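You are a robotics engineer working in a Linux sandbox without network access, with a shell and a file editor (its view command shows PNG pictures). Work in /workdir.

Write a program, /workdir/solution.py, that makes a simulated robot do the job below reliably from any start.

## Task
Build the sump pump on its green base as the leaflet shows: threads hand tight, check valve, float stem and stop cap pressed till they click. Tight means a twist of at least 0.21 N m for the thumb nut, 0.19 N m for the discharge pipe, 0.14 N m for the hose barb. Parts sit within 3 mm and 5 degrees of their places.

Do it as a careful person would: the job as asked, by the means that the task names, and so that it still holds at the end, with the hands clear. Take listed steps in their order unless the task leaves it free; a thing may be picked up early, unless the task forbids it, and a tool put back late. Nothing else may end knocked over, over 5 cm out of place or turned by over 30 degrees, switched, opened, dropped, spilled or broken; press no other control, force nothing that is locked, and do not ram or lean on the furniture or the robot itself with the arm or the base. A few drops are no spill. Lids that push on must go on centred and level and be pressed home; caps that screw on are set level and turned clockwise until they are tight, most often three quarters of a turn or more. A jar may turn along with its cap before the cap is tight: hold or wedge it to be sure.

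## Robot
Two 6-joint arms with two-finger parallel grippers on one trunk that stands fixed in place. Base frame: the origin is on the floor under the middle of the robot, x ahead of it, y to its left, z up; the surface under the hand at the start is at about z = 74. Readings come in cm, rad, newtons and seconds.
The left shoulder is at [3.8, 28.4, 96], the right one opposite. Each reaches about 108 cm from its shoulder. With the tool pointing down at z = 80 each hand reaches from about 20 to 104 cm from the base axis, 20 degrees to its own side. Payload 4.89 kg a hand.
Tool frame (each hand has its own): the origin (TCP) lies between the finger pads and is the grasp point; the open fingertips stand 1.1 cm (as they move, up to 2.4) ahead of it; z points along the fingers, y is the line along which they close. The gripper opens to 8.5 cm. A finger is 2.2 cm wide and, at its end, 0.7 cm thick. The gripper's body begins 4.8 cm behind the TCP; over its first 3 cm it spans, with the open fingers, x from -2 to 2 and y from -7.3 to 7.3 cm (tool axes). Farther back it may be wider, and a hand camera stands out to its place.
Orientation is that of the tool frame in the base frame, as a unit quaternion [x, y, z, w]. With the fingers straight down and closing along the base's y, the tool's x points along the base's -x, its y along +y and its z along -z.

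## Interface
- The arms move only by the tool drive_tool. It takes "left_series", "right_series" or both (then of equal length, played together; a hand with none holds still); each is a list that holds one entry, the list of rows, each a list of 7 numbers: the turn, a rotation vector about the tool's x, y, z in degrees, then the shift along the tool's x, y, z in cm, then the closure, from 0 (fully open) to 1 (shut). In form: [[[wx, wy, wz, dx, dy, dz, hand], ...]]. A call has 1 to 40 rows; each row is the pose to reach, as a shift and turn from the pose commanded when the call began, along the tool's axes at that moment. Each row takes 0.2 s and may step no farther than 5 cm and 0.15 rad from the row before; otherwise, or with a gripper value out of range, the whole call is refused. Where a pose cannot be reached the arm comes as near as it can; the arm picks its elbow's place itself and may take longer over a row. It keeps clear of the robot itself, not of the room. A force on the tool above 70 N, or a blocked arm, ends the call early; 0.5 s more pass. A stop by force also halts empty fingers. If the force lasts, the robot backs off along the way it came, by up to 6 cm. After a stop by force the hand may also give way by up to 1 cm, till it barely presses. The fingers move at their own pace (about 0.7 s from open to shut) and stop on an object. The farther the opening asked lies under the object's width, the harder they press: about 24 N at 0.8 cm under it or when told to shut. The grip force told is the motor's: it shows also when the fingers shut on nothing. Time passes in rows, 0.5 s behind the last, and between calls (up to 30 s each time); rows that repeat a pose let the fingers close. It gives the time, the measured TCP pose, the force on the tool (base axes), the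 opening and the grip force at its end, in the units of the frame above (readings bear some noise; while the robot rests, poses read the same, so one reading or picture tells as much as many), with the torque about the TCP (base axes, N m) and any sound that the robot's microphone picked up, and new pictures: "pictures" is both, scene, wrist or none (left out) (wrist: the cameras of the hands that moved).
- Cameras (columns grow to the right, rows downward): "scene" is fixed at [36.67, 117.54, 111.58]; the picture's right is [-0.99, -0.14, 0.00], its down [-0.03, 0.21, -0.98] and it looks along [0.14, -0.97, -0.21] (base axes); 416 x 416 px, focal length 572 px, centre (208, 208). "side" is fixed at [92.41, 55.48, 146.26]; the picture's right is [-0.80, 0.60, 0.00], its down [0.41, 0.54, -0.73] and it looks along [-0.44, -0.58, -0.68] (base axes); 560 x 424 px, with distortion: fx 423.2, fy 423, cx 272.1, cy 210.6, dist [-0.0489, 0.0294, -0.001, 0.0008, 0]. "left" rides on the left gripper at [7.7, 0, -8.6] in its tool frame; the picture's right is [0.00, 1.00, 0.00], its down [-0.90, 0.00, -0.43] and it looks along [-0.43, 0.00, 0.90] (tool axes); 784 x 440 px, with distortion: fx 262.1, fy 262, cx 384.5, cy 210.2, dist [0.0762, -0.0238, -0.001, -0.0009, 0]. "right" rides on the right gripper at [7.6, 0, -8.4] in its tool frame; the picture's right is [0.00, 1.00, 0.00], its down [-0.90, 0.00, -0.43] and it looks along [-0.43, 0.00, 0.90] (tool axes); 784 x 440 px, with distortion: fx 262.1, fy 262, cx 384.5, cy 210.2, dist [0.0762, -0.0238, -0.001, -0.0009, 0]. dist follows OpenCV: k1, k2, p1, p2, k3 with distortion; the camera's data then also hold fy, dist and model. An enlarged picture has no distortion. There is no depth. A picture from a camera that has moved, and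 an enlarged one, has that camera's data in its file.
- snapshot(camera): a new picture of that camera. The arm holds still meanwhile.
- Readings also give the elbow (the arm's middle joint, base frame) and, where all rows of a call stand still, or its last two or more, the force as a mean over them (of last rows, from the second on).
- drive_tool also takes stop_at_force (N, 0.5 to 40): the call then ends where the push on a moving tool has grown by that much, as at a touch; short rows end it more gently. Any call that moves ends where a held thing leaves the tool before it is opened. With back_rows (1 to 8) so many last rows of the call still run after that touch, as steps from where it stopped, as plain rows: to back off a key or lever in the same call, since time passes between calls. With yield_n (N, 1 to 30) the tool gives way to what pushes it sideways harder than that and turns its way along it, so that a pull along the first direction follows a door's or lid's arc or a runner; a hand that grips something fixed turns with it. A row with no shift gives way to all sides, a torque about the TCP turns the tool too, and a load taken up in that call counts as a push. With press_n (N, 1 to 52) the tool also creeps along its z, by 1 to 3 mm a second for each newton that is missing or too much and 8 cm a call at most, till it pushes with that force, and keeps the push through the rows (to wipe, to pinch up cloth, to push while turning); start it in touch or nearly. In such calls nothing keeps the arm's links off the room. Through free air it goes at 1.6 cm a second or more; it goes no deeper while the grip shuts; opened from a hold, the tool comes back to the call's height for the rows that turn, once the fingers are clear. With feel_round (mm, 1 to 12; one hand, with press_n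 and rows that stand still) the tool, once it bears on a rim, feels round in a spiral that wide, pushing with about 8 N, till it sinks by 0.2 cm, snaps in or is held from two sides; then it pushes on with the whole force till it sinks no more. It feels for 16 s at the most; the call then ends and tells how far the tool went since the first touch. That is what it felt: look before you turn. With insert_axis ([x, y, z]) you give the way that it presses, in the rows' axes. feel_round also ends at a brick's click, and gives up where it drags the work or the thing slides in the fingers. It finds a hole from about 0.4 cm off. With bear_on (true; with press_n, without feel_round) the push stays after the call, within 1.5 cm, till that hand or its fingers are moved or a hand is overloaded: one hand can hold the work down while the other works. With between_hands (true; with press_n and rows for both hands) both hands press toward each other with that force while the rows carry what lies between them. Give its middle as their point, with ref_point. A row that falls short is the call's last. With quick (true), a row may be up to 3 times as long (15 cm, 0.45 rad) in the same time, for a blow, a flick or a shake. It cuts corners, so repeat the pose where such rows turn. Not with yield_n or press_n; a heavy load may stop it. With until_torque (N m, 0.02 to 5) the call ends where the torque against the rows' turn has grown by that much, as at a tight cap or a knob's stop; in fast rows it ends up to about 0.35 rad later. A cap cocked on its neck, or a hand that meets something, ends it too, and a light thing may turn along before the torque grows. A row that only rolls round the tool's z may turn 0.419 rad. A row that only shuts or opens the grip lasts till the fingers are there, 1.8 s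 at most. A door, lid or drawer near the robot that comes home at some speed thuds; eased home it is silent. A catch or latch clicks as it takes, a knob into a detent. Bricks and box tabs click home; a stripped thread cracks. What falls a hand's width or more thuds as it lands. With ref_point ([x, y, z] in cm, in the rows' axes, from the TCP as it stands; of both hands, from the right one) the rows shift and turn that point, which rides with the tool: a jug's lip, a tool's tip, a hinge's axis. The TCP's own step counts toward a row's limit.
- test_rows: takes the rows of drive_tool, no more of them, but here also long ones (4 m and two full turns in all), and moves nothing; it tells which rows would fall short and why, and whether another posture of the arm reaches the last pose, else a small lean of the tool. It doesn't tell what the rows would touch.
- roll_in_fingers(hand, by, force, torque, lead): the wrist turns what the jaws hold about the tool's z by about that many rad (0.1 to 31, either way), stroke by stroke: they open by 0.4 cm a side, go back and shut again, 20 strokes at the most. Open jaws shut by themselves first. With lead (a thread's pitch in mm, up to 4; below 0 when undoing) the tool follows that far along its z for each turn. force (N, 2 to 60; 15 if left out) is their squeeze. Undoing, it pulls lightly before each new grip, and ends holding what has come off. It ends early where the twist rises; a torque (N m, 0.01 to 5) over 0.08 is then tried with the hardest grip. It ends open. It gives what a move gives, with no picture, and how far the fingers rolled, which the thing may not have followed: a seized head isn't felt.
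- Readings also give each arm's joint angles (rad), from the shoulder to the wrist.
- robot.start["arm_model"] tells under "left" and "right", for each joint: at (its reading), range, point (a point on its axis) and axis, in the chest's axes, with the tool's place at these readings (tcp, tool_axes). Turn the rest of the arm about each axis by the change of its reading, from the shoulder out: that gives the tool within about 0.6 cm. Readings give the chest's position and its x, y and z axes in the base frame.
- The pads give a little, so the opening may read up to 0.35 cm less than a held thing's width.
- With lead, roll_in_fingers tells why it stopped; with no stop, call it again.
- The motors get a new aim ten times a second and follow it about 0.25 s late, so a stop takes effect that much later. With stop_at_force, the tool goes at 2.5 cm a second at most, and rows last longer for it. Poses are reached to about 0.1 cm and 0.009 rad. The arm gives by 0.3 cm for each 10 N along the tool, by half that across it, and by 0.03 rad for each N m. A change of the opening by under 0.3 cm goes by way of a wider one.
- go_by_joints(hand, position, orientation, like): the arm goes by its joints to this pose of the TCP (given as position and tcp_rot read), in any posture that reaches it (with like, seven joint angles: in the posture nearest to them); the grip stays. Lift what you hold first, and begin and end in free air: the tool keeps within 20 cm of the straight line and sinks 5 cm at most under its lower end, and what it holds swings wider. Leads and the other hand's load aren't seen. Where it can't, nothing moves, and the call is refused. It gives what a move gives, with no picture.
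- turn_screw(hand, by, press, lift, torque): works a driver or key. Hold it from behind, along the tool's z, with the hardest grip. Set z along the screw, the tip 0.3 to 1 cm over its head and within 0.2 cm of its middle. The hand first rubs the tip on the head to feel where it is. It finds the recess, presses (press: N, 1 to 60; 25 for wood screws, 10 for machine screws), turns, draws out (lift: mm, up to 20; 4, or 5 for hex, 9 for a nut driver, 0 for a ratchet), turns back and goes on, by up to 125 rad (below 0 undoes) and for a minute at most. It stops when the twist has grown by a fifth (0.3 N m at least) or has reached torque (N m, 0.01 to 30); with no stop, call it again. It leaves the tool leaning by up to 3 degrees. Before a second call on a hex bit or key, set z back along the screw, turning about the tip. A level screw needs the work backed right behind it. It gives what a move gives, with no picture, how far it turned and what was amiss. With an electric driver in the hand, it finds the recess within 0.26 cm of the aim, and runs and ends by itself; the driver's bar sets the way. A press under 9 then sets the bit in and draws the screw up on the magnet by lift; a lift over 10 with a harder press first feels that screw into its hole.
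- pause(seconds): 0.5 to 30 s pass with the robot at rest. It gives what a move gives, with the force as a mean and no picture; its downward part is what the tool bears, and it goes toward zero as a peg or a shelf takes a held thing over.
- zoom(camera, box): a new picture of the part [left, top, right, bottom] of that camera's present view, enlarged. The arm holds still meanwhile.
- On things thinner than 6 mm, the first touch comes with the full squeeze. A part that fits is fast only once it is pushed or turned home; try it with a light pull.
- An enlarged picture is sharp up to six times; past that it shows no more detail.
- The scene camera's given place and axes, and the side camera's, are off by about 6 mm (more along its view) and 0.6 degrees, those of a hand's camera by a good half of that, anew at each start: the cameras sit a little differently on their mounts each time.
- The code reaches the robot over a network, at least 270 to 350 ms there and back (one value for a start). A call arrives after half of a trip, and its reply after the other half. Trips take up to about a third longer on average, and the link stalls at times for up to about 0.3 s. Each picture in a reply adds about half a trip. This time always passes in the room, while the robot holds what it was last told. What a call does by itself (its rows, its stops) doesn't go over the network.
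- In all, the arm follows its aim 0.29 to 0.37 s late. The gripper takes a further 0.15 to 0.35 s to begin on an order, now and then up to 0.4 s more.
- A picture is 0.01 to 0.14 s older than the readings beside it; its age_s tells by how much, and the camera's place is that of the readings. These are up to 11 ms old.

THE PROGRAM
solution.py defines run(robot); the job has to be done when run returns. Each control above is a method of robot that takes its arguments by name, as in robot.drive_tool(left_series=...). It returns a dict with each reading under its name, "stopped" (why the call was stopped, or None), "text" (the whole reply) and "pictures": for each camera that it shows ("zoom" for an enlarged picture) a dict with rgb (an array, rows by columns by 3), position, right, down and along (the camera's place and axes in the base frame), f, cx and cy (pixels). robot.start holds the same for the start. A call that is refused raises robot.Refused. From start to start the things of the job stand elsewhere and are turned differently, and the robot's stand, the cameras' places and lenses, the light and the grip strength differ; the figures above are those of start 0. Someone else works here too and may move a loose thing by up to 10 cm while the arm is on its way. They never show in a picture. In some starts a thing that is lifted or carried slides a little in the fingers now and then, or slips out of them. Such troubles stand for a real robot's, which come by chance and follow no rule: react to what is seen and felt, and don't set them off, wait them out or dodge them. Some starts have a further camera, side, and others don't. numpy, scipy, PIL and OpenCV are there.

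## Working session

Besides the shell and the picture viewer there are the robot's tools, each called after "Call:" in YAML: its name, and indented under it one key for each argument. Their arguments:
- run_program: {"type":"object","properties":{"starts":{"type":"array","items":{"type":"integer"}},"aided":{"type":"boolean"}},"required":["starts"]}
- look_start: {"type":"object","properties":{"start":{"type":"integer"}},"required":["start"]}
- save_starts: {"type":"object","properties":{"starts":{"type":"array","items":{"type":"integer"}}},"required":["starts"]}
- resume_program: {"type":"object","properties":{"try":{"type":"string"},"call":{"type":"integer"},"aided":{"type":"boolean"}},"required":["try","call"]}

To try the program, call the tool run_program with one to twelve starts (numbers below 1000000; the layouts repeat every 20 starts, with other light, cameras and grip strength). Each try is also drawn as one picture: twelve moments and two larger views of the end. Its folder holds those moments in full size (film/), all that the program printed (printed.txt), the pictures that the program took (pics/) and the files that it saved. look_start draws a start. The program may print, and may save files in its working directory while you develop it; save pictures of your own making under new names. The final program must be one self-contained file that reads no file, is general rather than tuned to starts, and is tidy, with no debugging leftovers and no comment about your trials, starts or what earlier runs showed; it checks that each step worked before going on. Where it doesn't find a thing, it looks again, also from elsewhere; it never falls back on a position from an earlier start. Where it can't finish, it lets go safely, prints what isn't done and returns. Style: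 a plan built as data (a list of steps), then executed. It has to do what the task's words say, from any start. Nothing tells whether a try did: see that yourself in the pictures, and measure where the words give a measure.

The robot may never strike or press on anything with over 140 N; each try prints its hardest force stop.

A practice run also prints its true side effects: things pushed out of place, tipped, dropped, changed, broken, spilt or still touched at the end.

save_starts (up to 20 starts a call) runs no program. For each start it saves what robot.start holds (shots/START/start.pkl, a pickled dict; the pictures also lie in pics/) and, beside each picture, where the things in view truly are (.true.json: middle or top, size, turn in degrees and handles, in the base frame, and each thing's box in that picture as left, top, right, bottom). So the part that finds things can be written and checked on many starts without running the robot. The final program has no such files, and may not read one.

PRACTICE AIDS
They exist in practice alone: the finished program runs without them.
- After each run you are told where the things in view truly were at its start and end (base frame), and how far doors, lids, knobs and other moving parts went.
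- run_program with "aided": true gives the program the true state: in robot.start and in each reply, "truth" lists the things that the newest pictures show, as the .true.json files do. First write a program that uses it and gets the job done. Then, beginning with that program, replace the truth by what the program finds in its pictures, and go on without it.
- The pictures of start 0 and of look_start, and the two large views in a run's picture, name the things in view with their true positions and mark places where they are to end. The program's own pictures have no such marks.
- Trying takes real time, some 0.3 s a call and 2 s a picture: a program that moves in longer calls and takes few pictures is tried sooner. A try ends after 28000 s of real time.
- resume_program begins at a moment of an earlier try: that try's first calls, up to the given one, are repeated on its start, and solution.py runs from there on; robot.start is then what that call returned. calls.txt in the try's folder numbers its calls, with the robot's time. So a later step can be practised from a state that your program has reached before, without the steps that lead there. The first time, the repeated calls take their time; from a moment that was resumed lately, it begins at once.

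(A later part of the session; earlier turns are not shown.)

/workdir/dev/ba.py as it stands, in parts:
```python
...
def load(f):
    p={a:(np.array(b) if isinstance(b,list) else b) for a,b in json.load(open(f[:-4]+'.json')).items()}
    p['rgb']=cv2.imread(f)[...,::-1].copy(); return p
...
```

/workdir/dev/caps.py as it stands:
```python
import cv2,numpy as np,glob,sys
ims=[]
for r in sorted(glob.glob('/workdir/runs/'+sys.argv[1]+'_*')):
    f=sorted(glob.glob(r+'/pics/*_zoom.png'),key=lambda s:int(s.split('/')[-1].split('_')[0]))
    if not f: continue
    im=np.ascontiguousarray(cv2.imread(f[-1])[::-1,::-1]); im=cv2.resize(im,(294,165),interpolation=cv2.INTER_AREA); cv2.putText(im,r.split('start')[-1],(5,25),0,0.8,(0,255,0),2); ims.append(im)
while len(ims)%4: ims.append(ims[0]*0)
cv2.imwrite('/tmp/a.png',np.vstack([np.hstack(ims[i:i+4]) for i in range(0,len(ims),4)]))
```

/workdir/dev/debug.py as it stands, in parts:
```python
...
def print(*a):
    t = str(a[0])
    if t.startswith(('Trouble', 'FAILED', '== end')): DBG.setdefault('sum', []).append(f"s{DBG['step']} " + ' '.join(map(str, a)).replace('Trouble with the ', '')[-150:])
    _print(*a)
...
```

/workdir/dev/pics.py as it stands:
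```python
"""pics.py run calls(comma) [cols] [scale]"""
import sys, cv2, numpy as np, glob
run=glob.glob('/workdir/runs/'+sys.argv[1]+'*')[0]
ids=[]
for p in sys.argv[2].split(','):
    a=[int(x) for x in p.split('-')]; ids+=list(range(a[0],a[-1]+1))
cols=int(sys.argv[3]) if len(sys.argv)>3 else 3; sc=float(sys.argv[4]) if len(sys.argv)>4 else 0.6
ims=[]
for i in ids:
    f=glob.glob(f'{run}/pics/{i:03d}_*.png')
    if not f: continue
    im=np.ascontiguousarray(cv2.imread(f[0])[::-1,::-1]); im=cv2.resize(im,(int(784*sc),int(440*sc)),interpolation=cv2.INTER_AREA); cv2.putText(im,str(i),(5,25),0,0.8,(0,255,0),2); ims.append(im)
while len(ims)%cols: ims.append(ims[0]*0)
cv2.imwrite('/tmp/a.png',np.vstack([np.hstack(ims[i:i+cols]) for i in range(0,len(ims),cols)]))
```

Call:
run_program:
  starts: [138,144,147,148,149,150,151,152,153,154,155,158]

```text
start 138: the program ran to its end; ended at 1268 s after 553 calls; force stops 0; side effects: none; picture: runs/038_start138/film.png
truly, at the start (base frame, cm): thrust bush middle [64.4, 21.3, 74.4], turned 112.0 degrees; impeller middle [55.3, 20.4, 78.2], turned -97.0 degrees; inlet plate middle [69.1, 30.9, 75.3], turned -85.0 degrees; intake screen middle [53.2, 30.7, 75.4], turned -177.0 degrees; seal plate middle [82.8, 29.3, 75.4], turned -74.0 degrees; shaft seal middle [60.5, 8.4, 74.6], turned -3.0 degrees; pump motor middle [52.8, -8.2, 79.0], turned 178.0 degrees; pump yoke middle [51.3, 7.3, 74.5], turned 1.0 degrees; float spacer middle [89.3, 7.9, 75.5], turned 30.0 degrees; float middle [59.4, -27.1, 76.5], turned 151.0 degrees; thumb nut middle [57.7, 1.5, 74.7], turned 0.0 degrees; thumb nut middle [83.4, 14.4, 74.7], turned -96.0 degrees; discharge pipe middle [73.5, -12.3, 78.2], turned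 171.0 degrees; check valve middle [52.9, -16.8, 77.0], turned -101.0 degrees; hose barb middle [73.1, -22.0, 76.5], turned -36.0 degrees; float stem middle [85.0, -13.6, 82.3], turned -68.0 degrees
truly, at the end (base frame, cm): thrust bush middle [72.4, 5.4, 75.8], turned 112.0 degrees; impeller middle [72.5, 5.5, 80.4], turned -112.0 degrees; inlet plate middle [72.5, 5.5, 78.8], turned -119.0 degrees; intake screen middle [72.4, 5.5, 80.2], turned 166.0 degrees; seal plate middle [72.4, 5.5, 82.3], turned -104.0 degrees; shaft seal middle [72.5, 5.5, 82.9], turned 16.0 degrees; pump motor middle [72.5, 5.5, 87.3], turned -91.0 degrees; pump yoke middle [72.4, 5.5, 90.3], turned 89.0 degrees; float spacer middle [72.5, 15.3, 78.9], turned -2.0 degrees; float middle [72.5, 15.2, 82.9], turned -175.0 degrees; thumb nut middle [66.5, 5.5, 91.5], turned 15.0 degrees; thumb nut middle [78.5, 5.5, 91.5], turned 121.0 degrees; discharge pipe middle [72.5, -4.3, 81.7], turned -174.0 degrees; check valve middle [72.5, -4.3, 86.9], turned -88.0 degrees; hose barb middle [72.5, -4.3, 91.2], turned -22.0 degrees; float stem middle [72.5, 15.3, 82.9], turned -38.0 degrees
Trouble with the intake screen: the intake screen was not where it had been
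Trouble with the check valve: the check valve slipped out of the fingers
The pump is built.

start 144: the program ran to its end; ended at 1367 s after 596 calls; force stops 0; side effects: none; picture: runs/038_start144/film.png
truly, at the start (base frame, cm): thrust bush middle [49.7, 11.3, 74.4], turned -108.0 degrees; impeller middle [42.1, 19.3, 78.2], turned -97.0 degrees; inlet plate middle [58.7, 31.5, 75.3], turned -89.0 degrees; intake screen middle [45.1, 31.9, 75.4], turned -97.0 degrees; seal plate middle [72.5, 31.5, 75.4], turned 171.0 degrees; shaft seal middle [75.3, -5.3, 74.6], turned 179.0 degrees; pump motor middle [42.4, -8.5, 79.0], turned 88.0 degrees; pump yoke middle [42.0, 5.5, 74.5], turned 0.0 degrees; float spacer middle [63.2, -11.4, 75.5], turned 74.0 degrees; float middle [43.5, -27.1, 76.5], turned 163.0 degrees; thumb nut middle [49.8, 4.4, 74.7], turned -31.0 degrees; thumb nut middle [40.7, -19.1, 74.7], turned 93.0 degrees; discharge pipe middle [75.0, 15.5, 78.2], turned 27.0 degrees; check valve middle [56.1, -16.9, 77.0], turned -139.0 degrees; hose barb middle [68.9, -14.6, 76.5], turned 41.0 degrees; float stem middle [77.8, -22.1, 82.3], turned -101.0 degrees
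truly, at the end (base frame, cm): thrust bush middle [62.5, 5.5, 75.8], turned -114.0 degrees; impeller middle [62.5, 5.5, 80.4], turned -112.0 degrees; inlet plate middle [62.5, 5.5, 78.8], turned -119.0 degrees; intake screen middle [62.5, 5.5, 80.2], turned -155.0 degrees; seal plate middle [62.5, 5.6, 82.3], turned 144.0 degrees; shaft seal middle [62.5, 5.5, 82.9], turned 176.0 degrees; pump motor middle [62.5, 5.5, 87.3], turned -90.0 degrees; pump yoke middle [62.5, 5.6, 90.3], turned 90.0 degrees; float spacer middle [62.5, 15.3, 78.9], turned 58.0 degrees; float middle [62.5, 15.3, 82.9], turned -166.0 degrees; thumb nut middle [56.5, 5.5, 91.6], turned 78.0 degrees; thumb nut middle [68.5, 5.5, 91.5], turned -72.0 degrees; discharge pipe middle [62.5, -4.3, 81.7], turned -10.0 degrees; check valve middle [62.5, -4.3, 86.9], turned -125.0 degrees; hose barb middle [62.4, -4.3, 91.2], turned 55.0 degrees; float stem middle [62.5, 15.3, 82.9], turned -70.0 degrees
Trouble with the pump yoke: the pump yoke was not where it had been
The pump is built.

start 147: the program ran to its end; ended at 1170 s after 504 calls; force stops 0; side effects: none; picture: runs/038_start147/film.png
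truly, at the start (base frame, cm): thrust bush middle [56.4, 25.7, 74.4], turned -110.0 degrees; impeller middle [46.5, 24.7, 78.2], turned -109.0 degrees; inlet plate middle [56.3, 37.5, 75.3], turned -86.0 degrees; intake screen middle [42.7, 36.9, 75.4], turned -91.0 degrees; seal plate middle [72.2, 39.9, 75.4], turned -156.0 degrees; shaft seal middle [48.6, 6.2, 74.6], turned -49.0 degrees; pump motor middle [37.9, -5.0, 79.0], turned -121.0 degrees; pump yoke middle [42.0, 10.5, 74.5], turned 0.0 degrees; float spacer middle [63.1, -18.2, 75.5], turned -164.0 degrees; float middle [41.9, -16.8, 76.5], turned 26.0 degrees; thumb nut middle [76.6, 18.2, 74.7], turned -110.0 degrees; thumb nut middle [47.5, -1.1, 74.7], turned 65.0 degrees; discharge pipe middle [56.8, -11.6, 78.2], turned 83.0 degrees; check valve middle [76.4, -2.5, 77.0], turned 75.0 degrees; hose barb middle [63.3, -8.6, 76.5], turned -32.0 degrees; float stem middle [75.1, -15.6, 82.3], turned -63.0 degrees
truly, at the end (base frame, cm): thrust bush middle [62.4, 10.5, 75.8], turned -124.0 degrees; impeller middle [62.5, 10.5, 80.4], turned -124.0 degrees; inlet plate middle [62.5, 10.4, 78.8], turned -117.0 degrees; intake screen middle [62.5, 10.4, 80.2], turned -152.0 degrees; seal plate middle [62.5, 10.4, 82.3], turned -171.0 degrees; shaft seal middle [62.5, 10.4, 82.9], turned -21.0 degrees; pump motor middle [62.5, 10.4, 87.3], turned -91.0 degrees; pump yoke middle [62.6, 10.5, 90.3], turned 90.0 degrees; float spacer middle [62.6, 20.3, 78.9], turned -139.0 degrees; float middle [62.6, 20.3, 82.9], turned 56.0 degrees; thumb nut middle [68.5, 10.5, 91.5], turned -171.0 degrees; thumb nut middle [56.5, 10.5, 91.5], turned 118.0 degrees; discharge pipe middle [62.5, 0.7, 81.7], turned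 79.0 degrees; check valve middle [62.5, 0.7, 86.9], turned 74.0 degrees; hose barb middle [62.5, 0.7, 91.2], turned -18.0 degrees; float stem middle [62.5, 20.3, 82.9], turned -33.0 degrees
Trouble with the shaft seal: the shaft seal was not where it had been
The pump is built.

start 148: the program ran to its end; ended at 1360 s after 586 calls; force stops 0; side effects: none; picture: runs/038_start148/film.png
truly, at the start (base frame, cm): thrust bush middle [49.5, 17.9, 74.4], turned -174.0 degrees; impeller middle [38.1, 16.4, 78.2], turned -89.0 degrees; inlet plate middle [51.9, 26.8, 75.3], turned 93.0 degrees; intake screen middle [39.5, 27.0, 75.4], turned -90.0 degrees; seal plate middle [66.1, 25.6, 75.4], turned 34.0 degrees; shaft seal middle [31.8, 12.0, 74.6], turned 105.0 degrees; pump motor middle [35.0, -17.6, 79.0], turned 139.0 degrees; pump yoke middle [38.0, 3.8, 74.5], turned 3.0 degrees; float spacer middle [68.4, -2.3, 75.5], turned 64.0 degrees; float middle [45.7, -18.2, 76.5], turned 9.0 degrees; thumb nut middle [45.0, -8.6, 74.7], turned -109.0 degrees; thumb nut middle [45.9, -2.3, 74.7], turned -89.0 degrees; discharge pipe middle [55.2, -19.4, 78.2], turned -174.0 degrees; check valve middle [47.9, -28.1, 77.0], turned -1.0 degrees; hose barb middle [69.5, 6.7, 76.5], turned -80.0 degrees; float stem middle [62.7, -18.6, 82.3], turned -84.0 degrees
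truly, at the end (base frame, cm): thrust bush middle [57.5, 0.4, 75.8], turned 172.0 degrees; impeller middle [57.5, 0.5, 80.4], turned -97.0 degrees; inlet plate middle [57.5, 0.5, 78.8], turned 63.0 degrees; intake screen middle [57.6, 0.5, 80.2], turned -150.0 degrees; seal plate middle [57.5, 0.5, 82.3], turned 4.0 degrees; shaft seal middle [57.5, 0.5, 82.9], turned 107.0 degrees; pump motor middle [57.5, 0.5, 87.3], turned -90.0 degrees; pump yoke middle [57.5, 0.5, 90.3], turned -90.0 degrees; float spacer middle [57.5, 10.3, 78.9], turned -94.0 degrees; float middle [57.5, 10.2, 82.9], turned 40.0 degrees; thumb nut middle [51.5, 0.5, 91.5], turned -109.0 degrees; thumb nut middle [63.5, 0.5, 91.5], turned 175.0 degrees; discharge pipe middle [57.5, -9.3, 81.7], turned -174.0 degrees; check valve middle [57.5, -9.3, 86.9], turned 27.0 degrees; hose barb middle [57.5, -9.3, 91.2], turned -96.0 degrees; float stem middle [57.5, 10.3, 82.9], turned -55.0 degrees
Trouble with the impeller: the impeller slipped out of the fingers
Trouble with the shaft seal: something else was taken for the shaft seal
The pump is built.

start 149: the program ran to its end; ended at 1271 s after 559 calls; force stops 0; side effects: none; picture: runs/038_start149/film.png
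truly, at the start (base frame, cm): thrust bush middle [46.3, 10.4, 74.4], turned -133.0 degrees; impeller middle [38.3, 13.8, 78.2], turned -98.0 degrees; inlet plate middle [53.2, 26.9, 75.3], turned -82.0 degrees; intake screen middle [39.8, 26.7, 75.4], turned -110.0 degrees; seal plate middle [65.9, 21.6, 75.4], turned -90.0 degrees; shaft seal middle [31.4, 4.5, 74.6], turned -66.0 degrees; pump motor middle [40.1, -15.0, 79.0], turned -12.0 degrees; pump yoke middle [38.0, 0.3, 74.5], turned 3.0 degrees; float spacer middle [54.0, -14.6, 75.5], turned 83.0 degrees; float middle [33.1, -33.0, 76.5], turned -71.0 degrees; thumb nut middle [49.2, -26.4, 74.7], turned -57.0 degrees; thumb nut middle [70.7, 7.0, 74.7], turned 87.0 degrees; discharge pipe middle [40.6, -26.5, 78.2], turned 18.0 degrees; check valve middle [71.9, -20.6, 77.0], turned 160.0 degrees; hose barb middle [49.1, -15.9, 76.5], turned 170.0 degrees; float stem middle [58.2, -21.3, 82.3], turned -86.0 degrees
truly, at the end (base frame, cm): thrust bush middle [57.5, 0.5, 75.8], turned -133.0 degrees; impeller middle [57.5, 0.5, 80.4], turned -113.0 degrees; inlet plate middle [57.4, 0.5, 78.8], turned -112.0 degrees; intake screen middle [57.5, 0.5, 80.2], turned -155.0 degrees; seal plate middle [57.6, 0.5, 82.3], turned -123.0 degrees; shaft seal middle [57.6, 0.5, 82.9], turned -93.0 degrees; pump motor middle [57.5, 0.5, 87.3], turned -89.0 degrees; pump yoke middle [57.5, 0.5, 90.3], turned -90.0 degrees; float spacer middle [57.5, 10.3, 78.9], turned -148.0 degrees; float middle [57.4, 10.2, 82.9], turned -24.0 degrees; thumb nut middle [63.5, 0.5, 91.5], turned -128.0 degrees; thumb nut middle [51.5, 0.5, 91.5], turned -179.0 degrees; discharge pipe middle [57.5, -9.3, 81.7], turned 33.0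 degrees; check valve middle [57.5, -9.3, 86.9], turned 174.0 degrees; hose barb middle [57.5, -9.3, 91.2], turned -176.0 degrees; float stem middle [57.5, 10.3, 82.9], turned -57.0 degrees
Trouble with the shaft seal: something else was taken for the shaft seal
The pump is built.

start 150: the program ran to its end; ended at 1199 s after 510 calls; force stops 0; side effects: none; picture: runs/038_start150/film.png
truly, at the start (base frame, cm): thrust bush middle [58.4, 16.4, 74.4], turned 60.0 degrees; impeller middle [45.7, 14.8, 78.2], turned 176.0 degrees; inlet plate middle [57.1, 26.9, 75.3], turned -96.0 degrees; intake screen middle [44.1, 27.0, 75.4], turned -96.0 degrees; seal plate middle [72.7, 22.3, 75.4], turned -99.0 degrees; shaft seal middle [69.6, -15.9, 74.6], turned 142.0 degrees; pump motor middle [48.9, -12.8, 79.0], turned -91.0 degrees; pump yoke middle [39.9, 0.6, 74.5], turned -4.0 degrees; float spacer middle [60.9, -19.9, 75.5], turned 38.0 degrees; float middle [45.0, -26.1, 76.5], turned 20.0 degrees; thumb nut middle [49.7, 3.7, 74.7], turned -121.0 degrees; thumb nut middle [75.6, -15.5, 74.7], turned 168.0 degrees; discharge pipe middle [58.7, -30.2, 78.2], turned -159.0 degrees; check valve middle [75.1, -5.3, 77.0], turned -161.0 degrees; hose barb middle [49.4, -3.6, 76.5], turned -16.0 degrees; float stem middle [70.8, -26.8, 82.3], turned -90.0 degrees
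truly, at the end (base frame, cm): thrust bush middle [62.4, 0.5, 75.8], turned 60.0 degrees; impeller middle [62.5, 0.5, 80.4], turned 162.0 degrees; inlet plate middle [62.5, 0.5, 78.8], turned -125.0 degrees; intake screen middle [62.4, 0.5, 80.2], turned -156.0 degrees; seal plate middle [62.4, 0.5, 82.3], turned -129.0 degrees; shaft seal middle [62.5, 0.5, 82.9], turned 163.0 degrees; pump motor middle [62.4, 0.5, 87.3], turned -89.0 degrees; pump yoke middle [62.5, 0.5, 90.3], turned -90.0 degrees; float spacer middle [62.5, 10.3, 78.9], turned 78.0 degrees; float middle [62.4, 10.3, 82.9], turned 49.0 degrees; thumb nut middle [56.5, 0.5, 91.5], turned 13.0 degrees; thumb nut middle [68.5, 0.5, 91.5], turned 69.0 degrees; discharge pipe middle [62.5, -9.3, 81.7], turned -129.0 degrees; check valve middle [62.5, -9.3, 86.9], turned -156.0 degrees; hose barb middle [62.5, -9.3, 91.2], turned -31.0 degrees; float stem middle [62.5, 10.3, 82.9], turned -60.0 degrees
Trouble with the pump yoke: the pump yoke was not where it had been
The pump is built.

start 151: the program ran to its end; ended at 1278 s after 540 calls; force stops 0; side effects: none; picture: runs/038_start151/film.png
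truly, at the start (base frame, cm): thrust bush middle [71.8, 1.5, 74.4], turned -67.0 degrees; impeller middle [36.5, 14.5, 78.2], turned -97.0 degrees; inlet plate middle [52.8, 27.1, 75.3], turned -97.0 degrees; intake screen middle [38.1, 27.0, 75.4], turned -74.0 degrees; seal plate middle [66.7, 21.1, 75.4], turned 175.0 degrees; shaft seal middle [46.5, 13.8, 74.6], turned 80.0 degrees; pump motor middle [36.2, -14.4, 79.0], turned -93.0 degrees; pump yoke middle [37.8, 1.0, 74.5], turned 3.0 degrees; float spacer middle [46.1, -27.4, 75.5], turned -165.0 degrees; float middle [34.0, -24.5, 76.5], turned -177.0 degrees; thumb nut middle [44.8, -12.6, 74.7], turned 153.0 degrees; thumb nut middle [50.4, -18.4, 74.7], turned -73.0 degrees; discharge pipe middle [53.2, -32.2, 78.2], turned -67.0 degrees; check valve middle [57.6, -21.2, 77.0], turned 163.0 degrees; hose barb middle [69.8, -6.0, 76.5], turned 82.0 degrees; float stem middle [72.0, -19.8, 82.3], turned -86.0 degrees
truly, at the end (base frame, cm): thrust bush middle [57.5, 0.5, 75.8], turned -67.0 degrees; impeller middle [57.5, 0.5, 80.4], turned -112.0 degrees; inlet plate middle [57.5, 0.5, 78.8], turned -123.0 degrees; intake screen middle [57.5, 0.6, 80.2], turned -13.0 degrees; seal plate middle [57.5, 0.6, 82.3], turned 145.0 degrees; shaft seal middle [57.5, 0.6, 82.9], turned 70.0 degrees; pump motor middle [57.5, 0.5, 87.3], turned -90.0 degrees; pump yoke middle [57.5, 0.5, 90.3], turned -90.0 degrees; float spacer middle [57.6, 10.3, 78.9], turned -108.0 degrees; float middle [57.5, 10.3, 82.9], turned -145.0 degrees; thumb nut middle [51.5, 0.5, 91.5], turned -180.0 degrees; thumb nut middle [63.5, 0.5, 91.5], turned -129.0 degrees; discharge pipe middle [57.5, -9.3, 81.7], turned -34.0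 degrees; check valve middle [57.5, -9.3, 86.9], turned 176.0 degrees; hose barb middle [57.5, -9.3, 91.2], turned 81.0 degrees; float stem middle [57.5, 10.3, 82.9], turned -57.0 degrees
Trouble with the float spacer: the float spacer slipped out of the fingers
The pump is built.

start 152: the program ran to its end; ended at 1359 s after 575 calls; force stops 0; side effects: none; picture: runs/038_start152/film.png
truly, at the start (base frame, cm): thrust bush middle [60.9, 16.5, 74.4], turned -60.0 degrees; impeller middle [45.4, 16.3, 78.2], turned 86.0 degrees; inlet plate middle [61.4, 26.2, 75.3], turned -98.0 degrees; intake screen middle [48.0, 26.5, 75.4], turned -87.0 degrees; seal plate middle [76.6, 29.9, 75.4], turned 60.0 degrees; shaft seal middle [52.2, 13.8, 74.6], turned 167.0 degrees; pump motor middle [52.1, -17.4, 79.0], turned -29.0 degrees; pump yoke middle [45.8, 1.2, 74.5], turned 8.0 degrees; float spacer middle [80.0, -8.5, 75.5], turned -147.0 degrees; float middle [53.0, -28.0, 76.5], turned 3.0 degrees; thumb nut middle [53.5, 6.7, 74.7], turned 135.0 degrees; thumb nut middle [54.0, -3.0, 74.7], turned -81.0 degrees; discharge pipe middle [70.0, -23.2, 78.2], turned -117.0 degrees; check valve middle [63.0, -22.5, 77.0], turned -173.0 degrees; hose barb middle [43.1, -30.8, 76.5], turned 14.0 degrees; float stem middle [78.6, -23.2, 82.3], turned -67.0 degrees
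truly, at the end (base frame, cm): thrust bush middle [67.4, 0.4, 75.8], turned -31.0 degrees; impeller middle [67.4, 0.4, 80.4], turned 70.0 degrees; inlet plate middle [67.4, 0.5, 78.8], turned -130.0 degrees; intake screen middle [67.4, 0.5, 80.2], turned -132.0 degrees; seal plate middle [67.4, 0.4, 82.3], turned 42.0 degrees; shaft seal middle [67.4, 0.4, 82.9], turned 139.0 degrees; pump motor middle [67.4, 0.5, 87.3], turned -93.0 degrees; pump yoke middle [67.4, 0.5, 90.3], turned -92.0 degrees; float spacer middle [67.7, 10.3, 78.9], turned -172.0 degrees; float middle [67.8, 10.2, 82.9], turned 32.0 degrees; thumb nut middle [73.4, 0.3, 91.5], turned 62.0 degrees; thumb nut middle [61.4, 0.6, 91.5], turned -83.0 degrees; discharge pipe middle [67.1, -9.4, 81.7], turned -103.0 degrees; check valve middle [67.1, -9.3, 86.9], turned -159.0 degrees; hose barb middle [67.1, -9.3, 91.2], turned 42.0 degrees; float stem middle [67.7, 10.2, 82.9], turned -38.0 degrees
Trouble with the pump yoke: the pump yoke does not go into its place
Trouble with the pump yoke: the pump yoke slipped out of the fingers
The pump is built.

start 153: the program ran to its end; ended at 1155 s after 502 calls; force stops 0; side effects: none; picture: runs/038_start153/film.png
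truly, at the start (base frame, cm): thrust bush middle [49.6, 5.6, 74.4], turned 27.0 degrees; impeller middle [41.2, 10.6, 78.2], turned -81.0 degrees; inlet plate middle [57.5, 21.0, 75.3], turned -90.0 degrees; intake screen middle [42.8, 21.2, 75.4], turned 8.0 degrees; seal plate middle [71.0, 19.6, 75.4], turned -94.0 degrees; shaft seal middle [77.1, -16.7, 74.6], turned 74.0 degrees; pump motor middle [42.9, -19.7, 79.0], turned 8.0 degrees; pump yoke middle [40.7, -5.7, 74.5], turned 0.0 degrees; float spacer middle [71.2, -24.5, 75.5], turned 161.0 degrees; float middle [39.0, -30.4, 76.5], turned -35.0 degrees; thumb nut middle [51.1, -15.6, 74.7], turned 89.0 degrees; thumb nut middle [47.4, -3.7, 74.7], turned -62.0 degrees; discharge pipe middle [56.9, -24.9, 78.2], turned -175.0 degrees; check valve middle [51.4, -33.6, 77.0], turned -68.0 degrees; hose barb middle [64.9, -24.1, 76.5], turned 63.0 degrees; float stem middle [69.6, -32.6, 82.3], turned -86.0 degrees
truly, at the end (base frame, cm): thrust bush middle [62.5, -4.5, 75.8], turned 12.0 degrees; impeller middle [62.4, -4.5, 80.4], turned -96.0 degrees; inlet plate middle [62.5, -4.4, 78.8], turned -120.0 degrees; intake screen middle [62.4, -4.5, 80.2], turned -36.0 degrees; seal plate middle [62.4, -4.5, 82.3], turned -133.0 degrees; shaft seal middle [62.4, -4.5, 82.9], turned 77.0 degrees; pump motor middle [62.4, -4.4, 87.3], turned -90.0 degrees; pump yoke middle [62.5, -4.4, 90.3], turned -90.0 degrees; float spacer middle [62.5, 5.3, 78.9], turned 174.0 degrees; float middle [62.4, 5.3, 82.9], turned -6.0 degrees; thumb nut middle [68.5, -4.5, 91.5], turned -2.0 degrees; thumb nut middle [56.5, -4.5, 91.6], turned -1.0 degrees; discharge pipe middle [62.5, -14.3, 81.7], turned -174.0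 degrees; check valve middle [62.5, -14.3, 86.9], turned -38.0 degrees; hose barb middle [62.5, -14.3, 91.2], turned 77.0 degrees; float stem middle [62.5, 5.3, 82.9], turned -41.0 degrees
The pump is built.

start 154: the program ran to its end; ended at 1247 s after 553 calls; force stops 0; side effects: none; picture: runs/038_start154/film.png
truly, at the start (base frame, cm): thrust bush middle [49.6, 2.1, 74.4], turned -45.0 degrees; impeller middle [43.7, 13.7, 78.2], turned -81.0 degrees; inlet plate middle [56.1, 27.9, 75.3], turned -89.0 degrees; intake screen middle [42.1, 25.7, 75.4], turned -95.0 degrees; seal plate middle [71.1, 26.2, 75.4], turned -71.0 degrees; shaft seal middle [56.8, 19.4, 74.6], turned 137.0 degrees; pump motor middle [46.8, -19.0, 79.0], turned -70.0 degrees; pump yoke middle [41.6, -1.3, 74.5], turned -1.0 degrees; float spacer middle [83.2, -17.7, 75.5], turned 50.0 degrees; float middle [35.8, -27.0, 76.5], turned 20.0 degrees; thumb nut middle [66.9, -16.2, 74.7], turned -162.0 degrees; thumb nut middle [74.3, 6.0, 74.7], turned 171.0 degrees; discharge pipe middle [56.7, -16.8, 78.2], turned 79.0 degrees; check valve middle [53.9, -29.2, 77.0], turned -125.0 degrees; hose barb middle [75.1, -10.3, 76.5], turned -11.0 degrees; float stem middle [64.1, -28.3, 82.3], turned -93.0 degrees
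truly, at the end (base frame, cm): thrust bush middle [62.5, 0.5, 75.8], turned -30.0 degrees; impeller middle [62.5, 0.5, 80.4], turned -96.0 degrees; inlet plate middle [62.5, 0.5, 78.8], turned -104.0 degrees; intake screen middle [62.4, 0.5, 80.2], turned -138.0 degrees; seal plate middle [62.4, 0.5, 82.3], turned -101.0 degrees; shaft seal middle [62.4, 0.5, 82.9], turned 119.0 degrees; pump motor middle [62.5, 0.5, 87.3], turned -92.0 degrees; pump yoke middle [62.6, 0.6, 90.3], turned -90.0 degrees; float spacer middle [62.4, 10.3, 78.9], turned 71.0 degrees; float middle [62.4, 10.3, 82.9], turned 48.0 degrees; thumb nut middle [68.5, 0.5, 91.5], turned 68.0 degrees; thumb nut middle [56.5, 0.5, 91.5], turned -38.0 degrees; discharge pipe middle [62.5, -9.3, 81.7], turned 94.0 degrees; check valve middle [62.5, -9.3, 86.9], turned -96.0 degrees; hose barb middle [62.5, -9.3, 91.2], turned 4.0 degrees; float stem middle [62.5, 10.3, 82.9], turned -63.0 degrees
Trouble with the pump yoke: the pump yoke slipped out of the fingers
The pump is built.

start 155: the program ran to its end; ended at 2543 s after 1167 calls; force stops 0; side effects: none; picture: runs/038_start155/film.png
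truly, at the start (base frame, cm): thrust bush middle [70.0, 6.3, 74.4], turned 170.0 degrees; impeller middle [42.6, 10.1, 78.2], turned -73.0 degrees; inlet plate middle [51.3, 22.1, 75.3], turned -84.0 degrees; intake screen middle [38.3, 21.8, 75.4], turned 163.0 degrees; seal plate middle [65.2, 18.8, 75.4], turned -92.0 degrees; shaft seal middle [50.3, 12.5, 74.6], turned -48.0 degrees; pump motor middle [38.5, -19.9, 79.0], turned -87.0 degrees; pump yoke middle [38.5, -3.6, 74.5], turned 6.0 degrees; float spacer middle [47.8, -34.0, 75.5], turned -69.0 degrees; float middle [36.0, -29.9, 76.5], turned -77.0 degrees; thumb nut middle [46.2, -1.2, 74.7], turned 138.0 degrees; thumb nut middle [49.1, -21.9, 74.7], turned -11.0 degrees; discharge pipe middle [70.8, -20.0, 78.2], turned 16.0 degrees; check valve middle [57.2, -23.1, 77.0], turned 149.0 degrees; hose barb middle [70.0, -8.8, 76.5], turned 27.0 degrees; float stem middle [65.4, -28.6, 82.3], turned -92.0 degrees
truly, at the end (base frame, cm): thrust bush middle [57.5, -4.5, 75.8], turned 170.0 degrees; impeller middle [57.5, -4.5, 80.4], turned -88.0 degrees; inlet plate middle [57.5, -4.4, 78.8], turned -114.0 degrees; intake screen middle [57.5, -4.5, 80.2], turned -136.0 degrees; seal plate middle [57.5, -4.4, 82.3], turned -121.0 degrees; shaft seal middle [57.6, -4.5, 82.9], turned -65.0 degrees; pump motor middle [57.6, -4.5, 87.3], turned -89.0 degrees; pump yoke middle [57.5, -4.5, 90.3], turned -90.0 degrees; float spacer middle [57.5, 5.3, 78.9], turned -162.0 degrees; float middle [57.5, 5.2, 82.9], turned -33.0 degrees; thumb nut middle [63.5, -4.5, 91.5], turned -45.0 degrees; thumb nut middle [51.5, -4.5, 91.5], turned 51.0 degrees; discharge pipe middle [57.6, -14.3, 81.7], turned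 32.0 degrees; check valve middle [57.6, -14.3, 86.9], turned 133.0 degrees; hose barb middle [57.6, -14.3, 91.2], turned 29.0 degrees; float stem middle [57.5, 5.3, 82.9], turned -61.0 degrees
Trouble with the thumb nut: the thumb nut slipped out of the fingers
Trouble with the thumb nut: the thumb nut slipped out of the fingers
Trouble with the thumb nut: the thumb nut does not get tight
Trouble with the thumb nut: the thumb nut is not to be seen
Trouble with the float spacer: the float spacer slipped out of the fingers
Trouble with the float spacer: the float spacer slipped out of the fingers
Trouble with the float spacer: the float spacer slipped out of the fingers
Trouble with the stop cap: the stop cap slipped out of the fingers
The pump is built.

start 158: the program ran to its end; ended at 1165 s after 511 calls; force stops 0; side effects: none; picture: runs/038_start158/film.png
truly, at the start (base frame, cm): thrust bush middle [64.4, 21.3, 74.4], turned 112.0 degrees; impeller middle [55.3, 20.4, 78.2], turned -97.0 degrees; inlet plate middle [69.1, 30.9, 75.3], turned -85.0 degrees; intake screen middle [53.2, 30.7, 75.4], turned -177.0 degrees; seal plate middle [82.8, 29.3, 75.4], turned -74.0 degrees; shaft seal middle [60.5, 8.4, 74.6], turned -3.0 degrees; pump motor middle [52.8, -8.2, 79.0], turned 178.0 degrees; pump yoke middle [51.3, 7.3, 74.5], turned 1.0 degrees; float spacer middle [89.3, 7.9, 75.5], turned 30.0 degrees; float middle [59.4, -27.1, 76.5], turned 151.0 degrees; thumb nut middle [57.7, 1.5, 74.7], turned 0.0 degrees; thumb nut middle [83.4, 14.4, 74.7], turned -96.0 degrees; discharge pipe middle [73.5, -12.3, 78.2], turned 171.0 degrees; check valve middle [52.9, -16.8, 77.0], turned -101.0 degrees; hose barb middle [73.1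, -22.0, 76.5], turned -36.0 degrees; float stem middle [85.0, -13.6, 82.3], turned -68.0 degrees
truly, at the end (base frame, cm): thrust bush middle [72.5, 5.4, 75.8], turned 112.0 degrees; impeller middle [72.5, 5.5, 80.4], turned -112.0 degrees; inlet plate middle [72.5, 5.5, 78.8], turned -115.0 degrees; intake screen middle [72.5, 5.5, 80.2], turned 138.0 degrees; seal plate middle [72.5, 5.5, 82.3], turned -104.0 degrees; shaft seal middle [72.5, 5.5, 82.9], turned 16.0 degrees; pump motor middle [72.4, 5.4, 87.3], turned -91.0 degrees; pump yoke middle [72.5, 5.5, 90.3], turned 89.0 degrees; float spacer middle [72.5, 15.3, 78.9], turned 3.0 degrees; float middle [72.5, 15.3, 82.9], turned -179.0 degrees; thumb nut middle [66.5, 5.5, 91.5], turned 18.0 degrees; thumb nut middle [78.5, 5.5, 91.5], turned -144.0 degrees; discharge pipe middle [72.5, -4.3, 81.7], turned -173.0 degrees; check valve middle [72.5, -4.3, 86.9], turned -87.0 degrees; hose barb middle [72.5, -4.3, 91.2], turned -22.0 degrees; float stem middle [72.5, 15.3, 82.9], turned -38.0 degrees
The pump is built.
```

```bash
cd /workdir; cp solution.py dev/solution_038.py; python3 dev/caps.py 038; cp /tmp/a.png /tmp/caps.png; python3 - <<'E'
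import glob,json,numpy as np
fs=sorted(glob.glob('/workdir/runs/038_start155/pics/*_zoom.json'),key=lambda s:int(s.split('/')[-1].split('_')[0]))
ids=[int(f.split('/')[-1].split('_')[0]) for f in fs]
print(len(ids))
for k,(a,b) in enumerate(zip(ids,ids[1:])):
    if b-a>12: print(ids[max(k-3,0):k+1],'->',ids[k+1:k+4],np.round(json.load(open(fs[k]))['position']).astype(int).tolist())
E
ls -l --time-style=full-iso runs/038_*/calls.txt | awk '{print $7,$9}' | cut -c1-8,19-
```

```text
234
[311, 313, 317, 319] -> [350, 354, 358] [46, -10, 106]
[424, 426, 430, 432] -> [530, 532, 534] [58, -10, 106]
[610, 612, 614, 618] -> [704, 874, 876] [58, -10, 102]
[612, 614, 618, 704] -> [874, 876, 880] [63, -12, 107]
[874, 876, 880, 882] -> [928, 932, 934] [63, -20, 98]
[951, 953, 957, 959] -> [977, 1002, 1004] [50, -16, 105]
[953, 957, 959, 977] -> [1002, 1004, 1008] [54, -7, 108]
00:00:00 runs/038_start138/calls.txt
00:00:00 runs/038_start144/calls.txt
00:00:00 runs/038_start147/calls.txt
00:00:00 runs/038_start148/calls.txt
00:00:00 runs/038_start149/calls.txt
00:00:00 runs/038_start150/calls.txt
00:00:00 runs/038_start151/calls.txt
00:00:00 runs/038_start152/calls.txt
00:00:00 runs/038_start153/calls.txt
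00:00:00 runs/038_start154/calls.txt
00:00:00 runs/038_start155/calls.txt
00:00:00 runs/038_start158/calls.txt
```

View /tmp/caps.png

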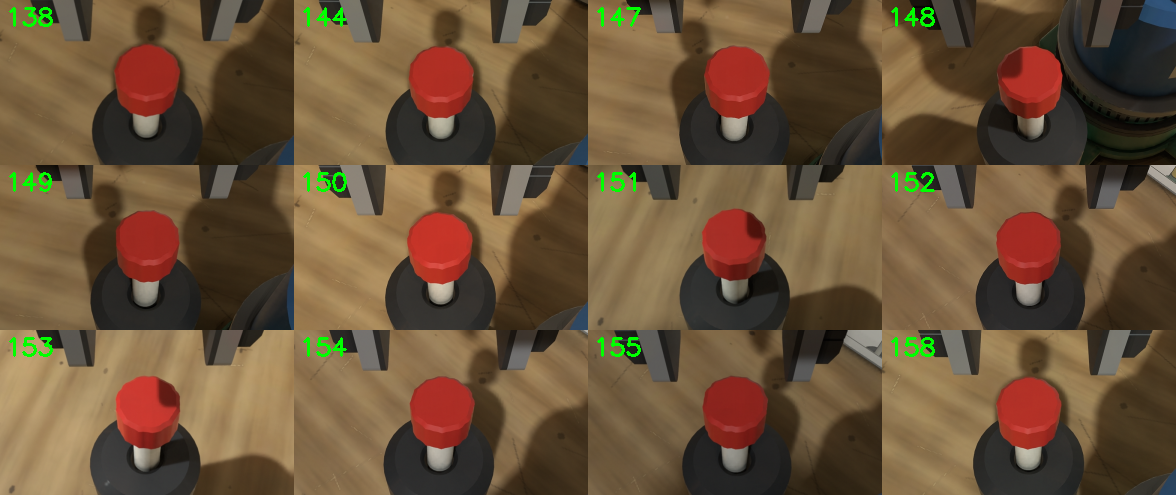

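```bash
cd /workdir; python3 dev/pics.py 038_start155 319,350,432,614,618,704 3 0.5; python3 - <<'E'
L=[l.split() for l in open('/workdir/runs/038_start155/calls.txt')]
import glob
ids=sorted(int(f.split('/')[-1].split('_')[0]) for f in glob.glob('/workdir/runs/038_start155/pics/*_zoom.json'))
z=[i for i,l in enumerate(L) if l[3]=='zoom']
m=dict(zip(ids,z))
for a,b in ((319,350),(432,530),(618,704),(704,874),(882,928),(977,1002)):
    print(a,b,'calls',m[a]+1,m[b]+1,' '.join(f"{float(L[i][1])-float(L[i-1][1]):.1f}" for i in range(m[a]+1,m[b])))
E
```

```text
319 350 calls 280 308 2.2 1.3 1.4 1.4 2.9 3.8 2.0 4.1 3.9 1.9 4.9 4.0 2.2 5.1 4.0 1.7 5.1 4.0 2.1 5.0 4.0 1.7 5.0 2.7 1.8 1.8 1.5
432 530 calls 386 479 2.0 1.3 2.9 3.8 2.2 4.0 3.9 2.2 4.7 4.0 2.1 5.0 4.0 2.3 5.0 3.9 1.9 5.0 4.0 1.9 5.0 4.0 2.2 5.1 3.1 2.0 1.5 1.9 1.7 2.0 1.8 1.6 4.9 2.0 1.8 1.9 1.7 1.7 2.0 1.3 2.0 1.5 1.8 1.7 1.7 1.8 1.8 2.0 1.6 1.9 1.6 2.6 2.0 2.4 5.1 1.5 2.0 1.5 2.0 1.5 1.8 1.5 1.6 1.7 1.6 1.7 1.6 1.6 1.8 1.9 1.8 1.6 1.5 1.8 1.5 1.6 1.8 2.4 1.6 1.5 2.1 2.7 4.7 1.8 1.7 1.6 2.3 1.8 1.5 1.8 1.3 3.6
618 704 calls 564 648 1.5 1.6 1.4 2.0 3.4 1.1 2.0 2.0 1.7 2.0 1.5 2.1 1.7 1.8 2.4 1.8 1.5 2.7 1.7 1.6 1.9 1.8 1.9 1.8 1.5 1.7 1.7 1.8 4.7 1.6 1.8 1.9 1.8 1.7 1.8 1.8 1.9 1.7 1.8 1.7 1.3 2.0 2.0 1.4 2.0 1.9 1.1 2.0 2.2 4.8 1.7 1.7 2.0 1.7 1.9 2.0 1.1 2.0 1.9 2.5 2.8 1.8 1.2 2.0 2.0 1.2 2.0 1.8 1.9 1.8 1.3 1.8 4.7 1.8 1.8 1.1 2.0 1.9 1.6 1.7 2.2 1.7 1.6
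704 874 calls 648 814 4.6 1.5 2.2 1.4 2.1 1.8 1.6 2.0 1.7 1.9 1.8 1.8 1.8 1.7 1.6 1.5 1.6 1.7 1.6 1.5 1.5 1.5 1.6 1.5 1.5 1.8 1.6 1.5 1.5 1.6 1.9 4.8 1.8 1.5 1.6 1.7 1.8 1.6 2.0 1.5 2.0 1.8 1.9 1.7 2.6 1.9 1.6 1.5 1.8 1.5 1.6 1.8 2.4 1.7 2.0 2.0 4.8 1.7 2.0 1.5 2.0 1.8 1.9 1.8 2.4 1.8 1.7 1.6 1.5 3.5 1.7 1.7 6.4 1.6 2.2 1.3 1.9 1.9 1.2 2.0 1.5 2.6 2.8 1.7 1.5 1.8 1.7 1.7 2.0 1.5 1.7 2.0 1.8 2.0 1.7 1.6 2.6 2.9 2.6 2.0 1.8 5.0 1.5 1.7 1.6 1.6 1.9 1.5 2.0 1.6 1.7 2.0 1.6 1.8 1.6 1.9 1.9 1.7 2.0 1.8 1.9 1.8 1.7 1.6 2.0 1.7 4.7 1.8 1.5 2.0 1.5 2.0 1.7 2.0 1.8 1.7 1.5 2.1 1.7 1.9 1.7 1.6 1.5 1.8 1.3 1.6 6.0 2.6 1.5 2.2 1.3 1.6 1.9 1.1 1.9 2.0 1.5 1.8 1.6 1.5 1.8 1.8 1.7 1.5 2.9
882 928 calls 822 867 2.2 1.3 2.1 3.8 2.2 3.0 1.9 2.0 3.0 1.9 2.2 2.7 1.9 2.2 2.7 2.0 2.3 2.8 2.0 2.2 2.9 2.0 2.1 2.8 1.9 1.8 2.7 2.0 1.9 3.0 1.9 1.8 3.1 1.9 1.7 2.9 1.8 2.0 1.6 2.8 1.5 2.2 1.7 1.8
977 1002 calls 914 939 7.0 1.5 6.0 1.3 1.4 1.8 5.9 1.4 2.7 1.4 1.8 1.7 2.1 1.6 2.9 2.0 1.7 1.8 1.8 5.0 1.4 1.8 2.4 5.1
```

View /tmp/a.png

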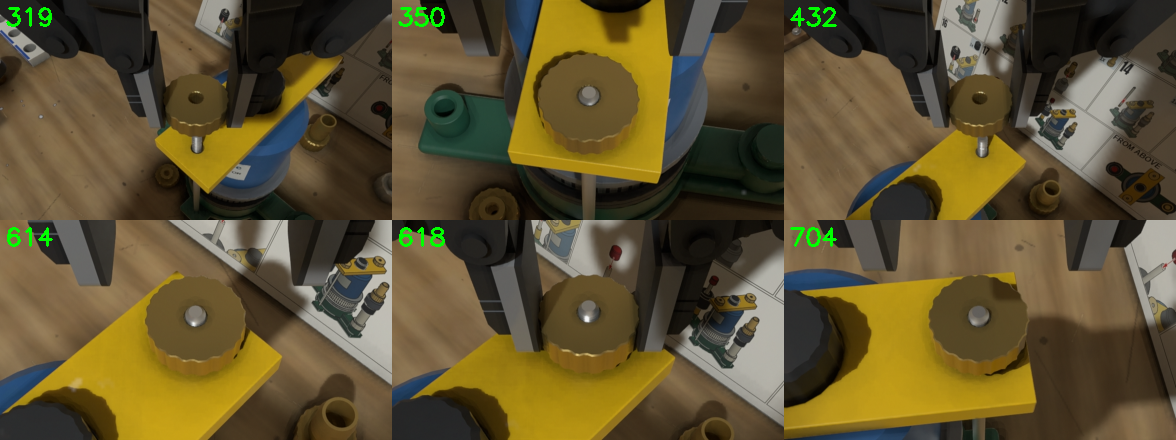

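```bash
cd /workdir; grep -n "^SQUEEZE\|^LOOSE\|^SPREAD" src/*.py; grep -n "^def grip" -A8 src/*.py; python3 - <<'E'
import glob,re
out=[]
for r in sorted(glob.glob('/workdir/runs/0[23][0-9]_*')):
    if r.split('/')[-1][:3] not in ('029','030','033','035','036','037','038'): continue
    L=[l.split() for l in open(r+'/calls.txt')]
    z=[i for i,l in enumerate(L) if l[3]=='zoom']
    out.append(r.split('start')[1]+':'+','.join(str(b-a) for a,b in zip(z,z[1:]) if b-a>13))
print(' '.join(out))
E
grep -c twist runs/02[6-8]*/printed.txt | tr '\n' ' '; cat dev/log.py | head -8; sed -n 404,420p runs/038_start155/calls.txt | tr '\n' ';'
```

```text
src/f_site.py:5:SPREAD = 1.3        # how much wider than a part the fingers open to take it
src/f_site.py:6:LOOSE = 0.8         # how much wider they open to let it go
src/f_site.py:7:SQUEEZE = 1.2       # how much narrower they are asked to shut
src/f_site.py:12:def grip(kind, turn=0.0, lean=0.0, along=0.0):
src/f_site.py-13-    """A pose of the tool that holds a part, in the frame of the part."""
src/f_site.py-14-    pads = upright((0, 0, 0), turn) * Pose((along, kind.aside, kind.tips + 0.6 + 0.6 * abs(np.sin(lean))))
src/f_site.py-15-    return pads * tipped(lean) * Pose((0, 0, tip_lead(kind.width) - 0.6), DOWN)
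src/f_site.py-16-
src/f_site.py-17-
src/f_site.py-18-def turns_of(kind):
src/f_site.py-19-    return np.arange(0, 2 * np.pi, np.pi if kind is YOKE else np.pi / 12)
src/f_site.py-20-
70:26,30,83,41,17,24 71:27,32,27,41,18,24 72:27,40,27,42,17,25 73:25,38,26,41,16,24 74:27,31,30,40,16,25 75:28,39,25,45,17,26 76:25,33,27,41,17,27 77:25,33,23,43,17,25 78:28,32,26,41,17,24,28,28,29,25,24,27,24,26 79:26,34,27,41,16,25 80:25,42,27,41,17,26 81:26,44,20,52,17,29 78:26,33,35,43,18,25 82:25,37,29,44,16,24 83:28,31,25,43,17,27 84:27,39,28,41,16,25 85:28,40,26,45,18,25 86:28,35,26,42,19,26 87:26,44,36,41,17,25 88:25,31,94,41,16,27 89:26,44,27,41,17,25 90:28,43,28,43,17,25 91:27,32,31,43,17,25 92:25,31,28,42,17,26 100:26,31,25,45,17,26 101:27,33,27,44,16,26 102:26,33,44,41,17,25 104:25,36,28,41,19,23 105:25,31,24,41,17,27 93:25,42,23,44,19,25 94:26,37,29,43,19,27 95:28,34,24,42,17,25 96:25,33,28,43,17,28 97:25,30,26,47,18,25 98:25,33,30,41,16,25 99:26,40,25 107:27,29,27,41,17,28 108:25,30,23,43,17,24 109:26,40,27,40,16,26 111:26,41,26,45,18,25 113:26,33,34,53,19,25 115:25,32,21,43,16,26 116:27,43,27,43,17,27 118:26,31,29,41,16,26 120:25,49,26,43,19,24 122:26,32,24,47,17,26 123:25,30,25,40,16,25 99:27,29,27,42,17,31 124:26,30,29,43,17,25 125:26,30,24,43,18,33 126:25,41,29,43,16,26 127:26,32,25,40,17,27 128:25,31,27,41,17,23 129:29,31,28,43,17,24 130:25,32,27,40,19,25 131:25,31,25,42,17,27 132:25,34,23,43,19,26 133:25,31,26,46,16,24 134:28,33,29,43,17,24 135:26,39,25,43,19,27 136:26,31,28,42,17,27 137:25,44,26,44,16,24 138: 139:26,31,27,43,16,24 140:28,31,25,40,16,24 141:25,40,26,43,17,24 142:27,32,30,42,18,26 146:25,31,31,43,17,27,14 157:26,32,29,44,16,25 161:25,33,23,42,17,27 163:27,41,26,41,17,28 177:29,41,25,46,17,28 138:25,30,28,41,17,23 144:27,35,31,42,17,27 147:27,31,26,41,17,26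 148:27,29,27,44,17,24 149:26,32,28,42,18,26 150:25,31,26,43,20,25 151:25,32,29,43,16,25 152:25,32,31,41,17,25 153:25,32,28,45,16,24 154:25,41,25,40,16,24 155:28,93,84,166,45,17,25 158:26,30,30,41,19,25
runs/026_start58/printed.txt:55 runs/026_start59/printed.txt:0 runs/026_start60/printed.txt:0 runs/026_start61/printed.txt:0 runs/026_start62/printed.txt:0 runs/026_start63/printed.txt:46 runs/026_start64/printed.txt:0 runs/026_start65/printed.txt:0 runs/026_start66/printed.txt:0 runs/026_start67/printed.txt:0 runs/026_start68/printed.txt:0 runs/026_start69/printed.txt:48 runs/027_start103/printed.txt:45 runs/027_start106/printed.txt:49 runs/027_start110/printed.txt:53 runs/027_start112/printed.txt:0 runs/027_start114/printed.txt:53 runs/027_start117/printed.txt:41 runs/027_start119/printed.txt:46 runs/027_start121/printed.txt:51 runs/028_start112/printed.txt:0 runs/028_start114/printed.txt:0 runs/028_start119/printed.txt:0 runs/028_start121/printed.txt:0 runs/028_start143/printed.txt:0 runs/028_start145/printed.txt:0 """log.py run from_step to_step [v]: compact log"""
import sys,re,glob
L=open(glob.glob(f'/workdir/runs/{sys.argv[1]}*/printed.txt')[0]).read().split('\n')
a,b=int(sys.argv[2]),int(sys.argv[3]); v=len(sys.argv)>4; k=-1
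for l in L:
    m=re.match(r'== step (\d+)',l)
    if m: k=int(m[1])
    if not a<=k<=b or l.startswith('    err') and not (v and sys.argv[4]=='e'): continue
404 900.4 s drive_tool;405 904.4 s drive_tool;406 906.3 s drive_tool;407 911.3 s drive_tool;408 915.3 s drive_tool;409 917.5 s drive_tool;410 922.6 s drive_tool;411 925.7 s drive_tool;412 927.7 s drive_tool;413 929.2 s drive_tool;414 931.1 s drive_tool;415 932.8 s drive_tool;416 934.8 s drive_tool;417 936.6 s drive_tool;418 938.2 s drive_tool;419 943.1 s drive_tool;420 945.1 s drive_tool;
```

```bash
cd /workdir; grep -h "stroke" runs/027_start103/printed.txt | awk '{printf "%s/%s ", $2,$4}' | cut -c1-700; cat > solution.py <<'E'
import numpy as np
def run(robot):
    r = robot.pause(seconds=0.5)
    s = max(("left", "right"), key=lambda a: r[a + "_finger_force"])
    S = dict(c=1 - 1.8 / 8.5)
    def drive(rows, **o):
        return robot.drive_tool(**{s + "_series": [rows]}, **o)
    def show(tag, r):
        print(tag, "Mz %.2f" % r[s + "_moment"][2], "F", r[s + "_contact_force"], "grip", r[s + "_finger_force"], r[s + "_finger_gap"], "z", r[s + "_position"][2], "j", r[s + "_joint angles"][-1])
    def strokes(tag, n, a=0.25):
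        out = []
        for _ in range(n):
            r = drive([[0, 0, np.degrees(a * k / 3), 0, 0, 0, S["c"]] for k in (1, 2, 3, 3)])
            p = robot.pause(seconds=1.0)
            out.append("%.2f/%.2f" % (r[s + "_moment"][2], p[s + "_moment"][2]))
        show(tag + " " + " ".join(out), p)
    def regrip(back, c, dz=0.0):
        o = 1 - 3.8 / 8.5
        drive([[0, 0, 0, 0, 0, 0, o]] * 2)
        drive([[0, 0, -np.degrees(back * k / 10), 0, 0, dz * k / 10, o] for k in range(1, 11)])
        S["c"] = c
        drive([[0, 0, 0, 0, 0, 0, c]] * 3)
    show("start", r)
    regrip(2.0, S["c"]); strokes("base", 7)
    regrip(1.75, 1.0); strokes("shut", 7)
    regrip(1.75, 1.0, 0.15); strokes("deeper", 7)
    regrip(1.75, 1.0, -0.4); strokes("higher", 7)
    regrip(1.75, 1.0, 0.25)
    r = robot.roll_in_fingers(hand=s, by=2.0, force=60, torque=0.28, lead=1.0)
    print(r["text"][:600])
E
```

```text
5.6/0.0 5.6/0.04 5.6/0.02 5.6/0.01 5.6/0.0 3.1/0.03 5.6/0.07 5.6/0.05 5.6/0.06 5.6/0.03 5.6/0.01 5.6/-0.01 3.89/-0.15 0.35/0.3 1.83/-0.1 0.35/0.08 0.26/0.08 0.26/0.06 0.28/0.09 0.25/0.08 0.26/0.1 0.24/0.13 0.21/0.15 0.19/0.21 0.13/0.24 0.12/0.07 0.27/0.21 0.13/0.22 0.12/0.28 1.7/0.06 1.7/0.03 1.7/0.03 1.7/0.03 1.7/0.02 1.7/0.01 1.7/0.03 1.7/0.03 1.7/0.04 1.67/-0.21 0.35/0.65 5.6/0.02 5.6/0.03 4.19/0.04 1.7/-0.15 0.35/0.31 
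```

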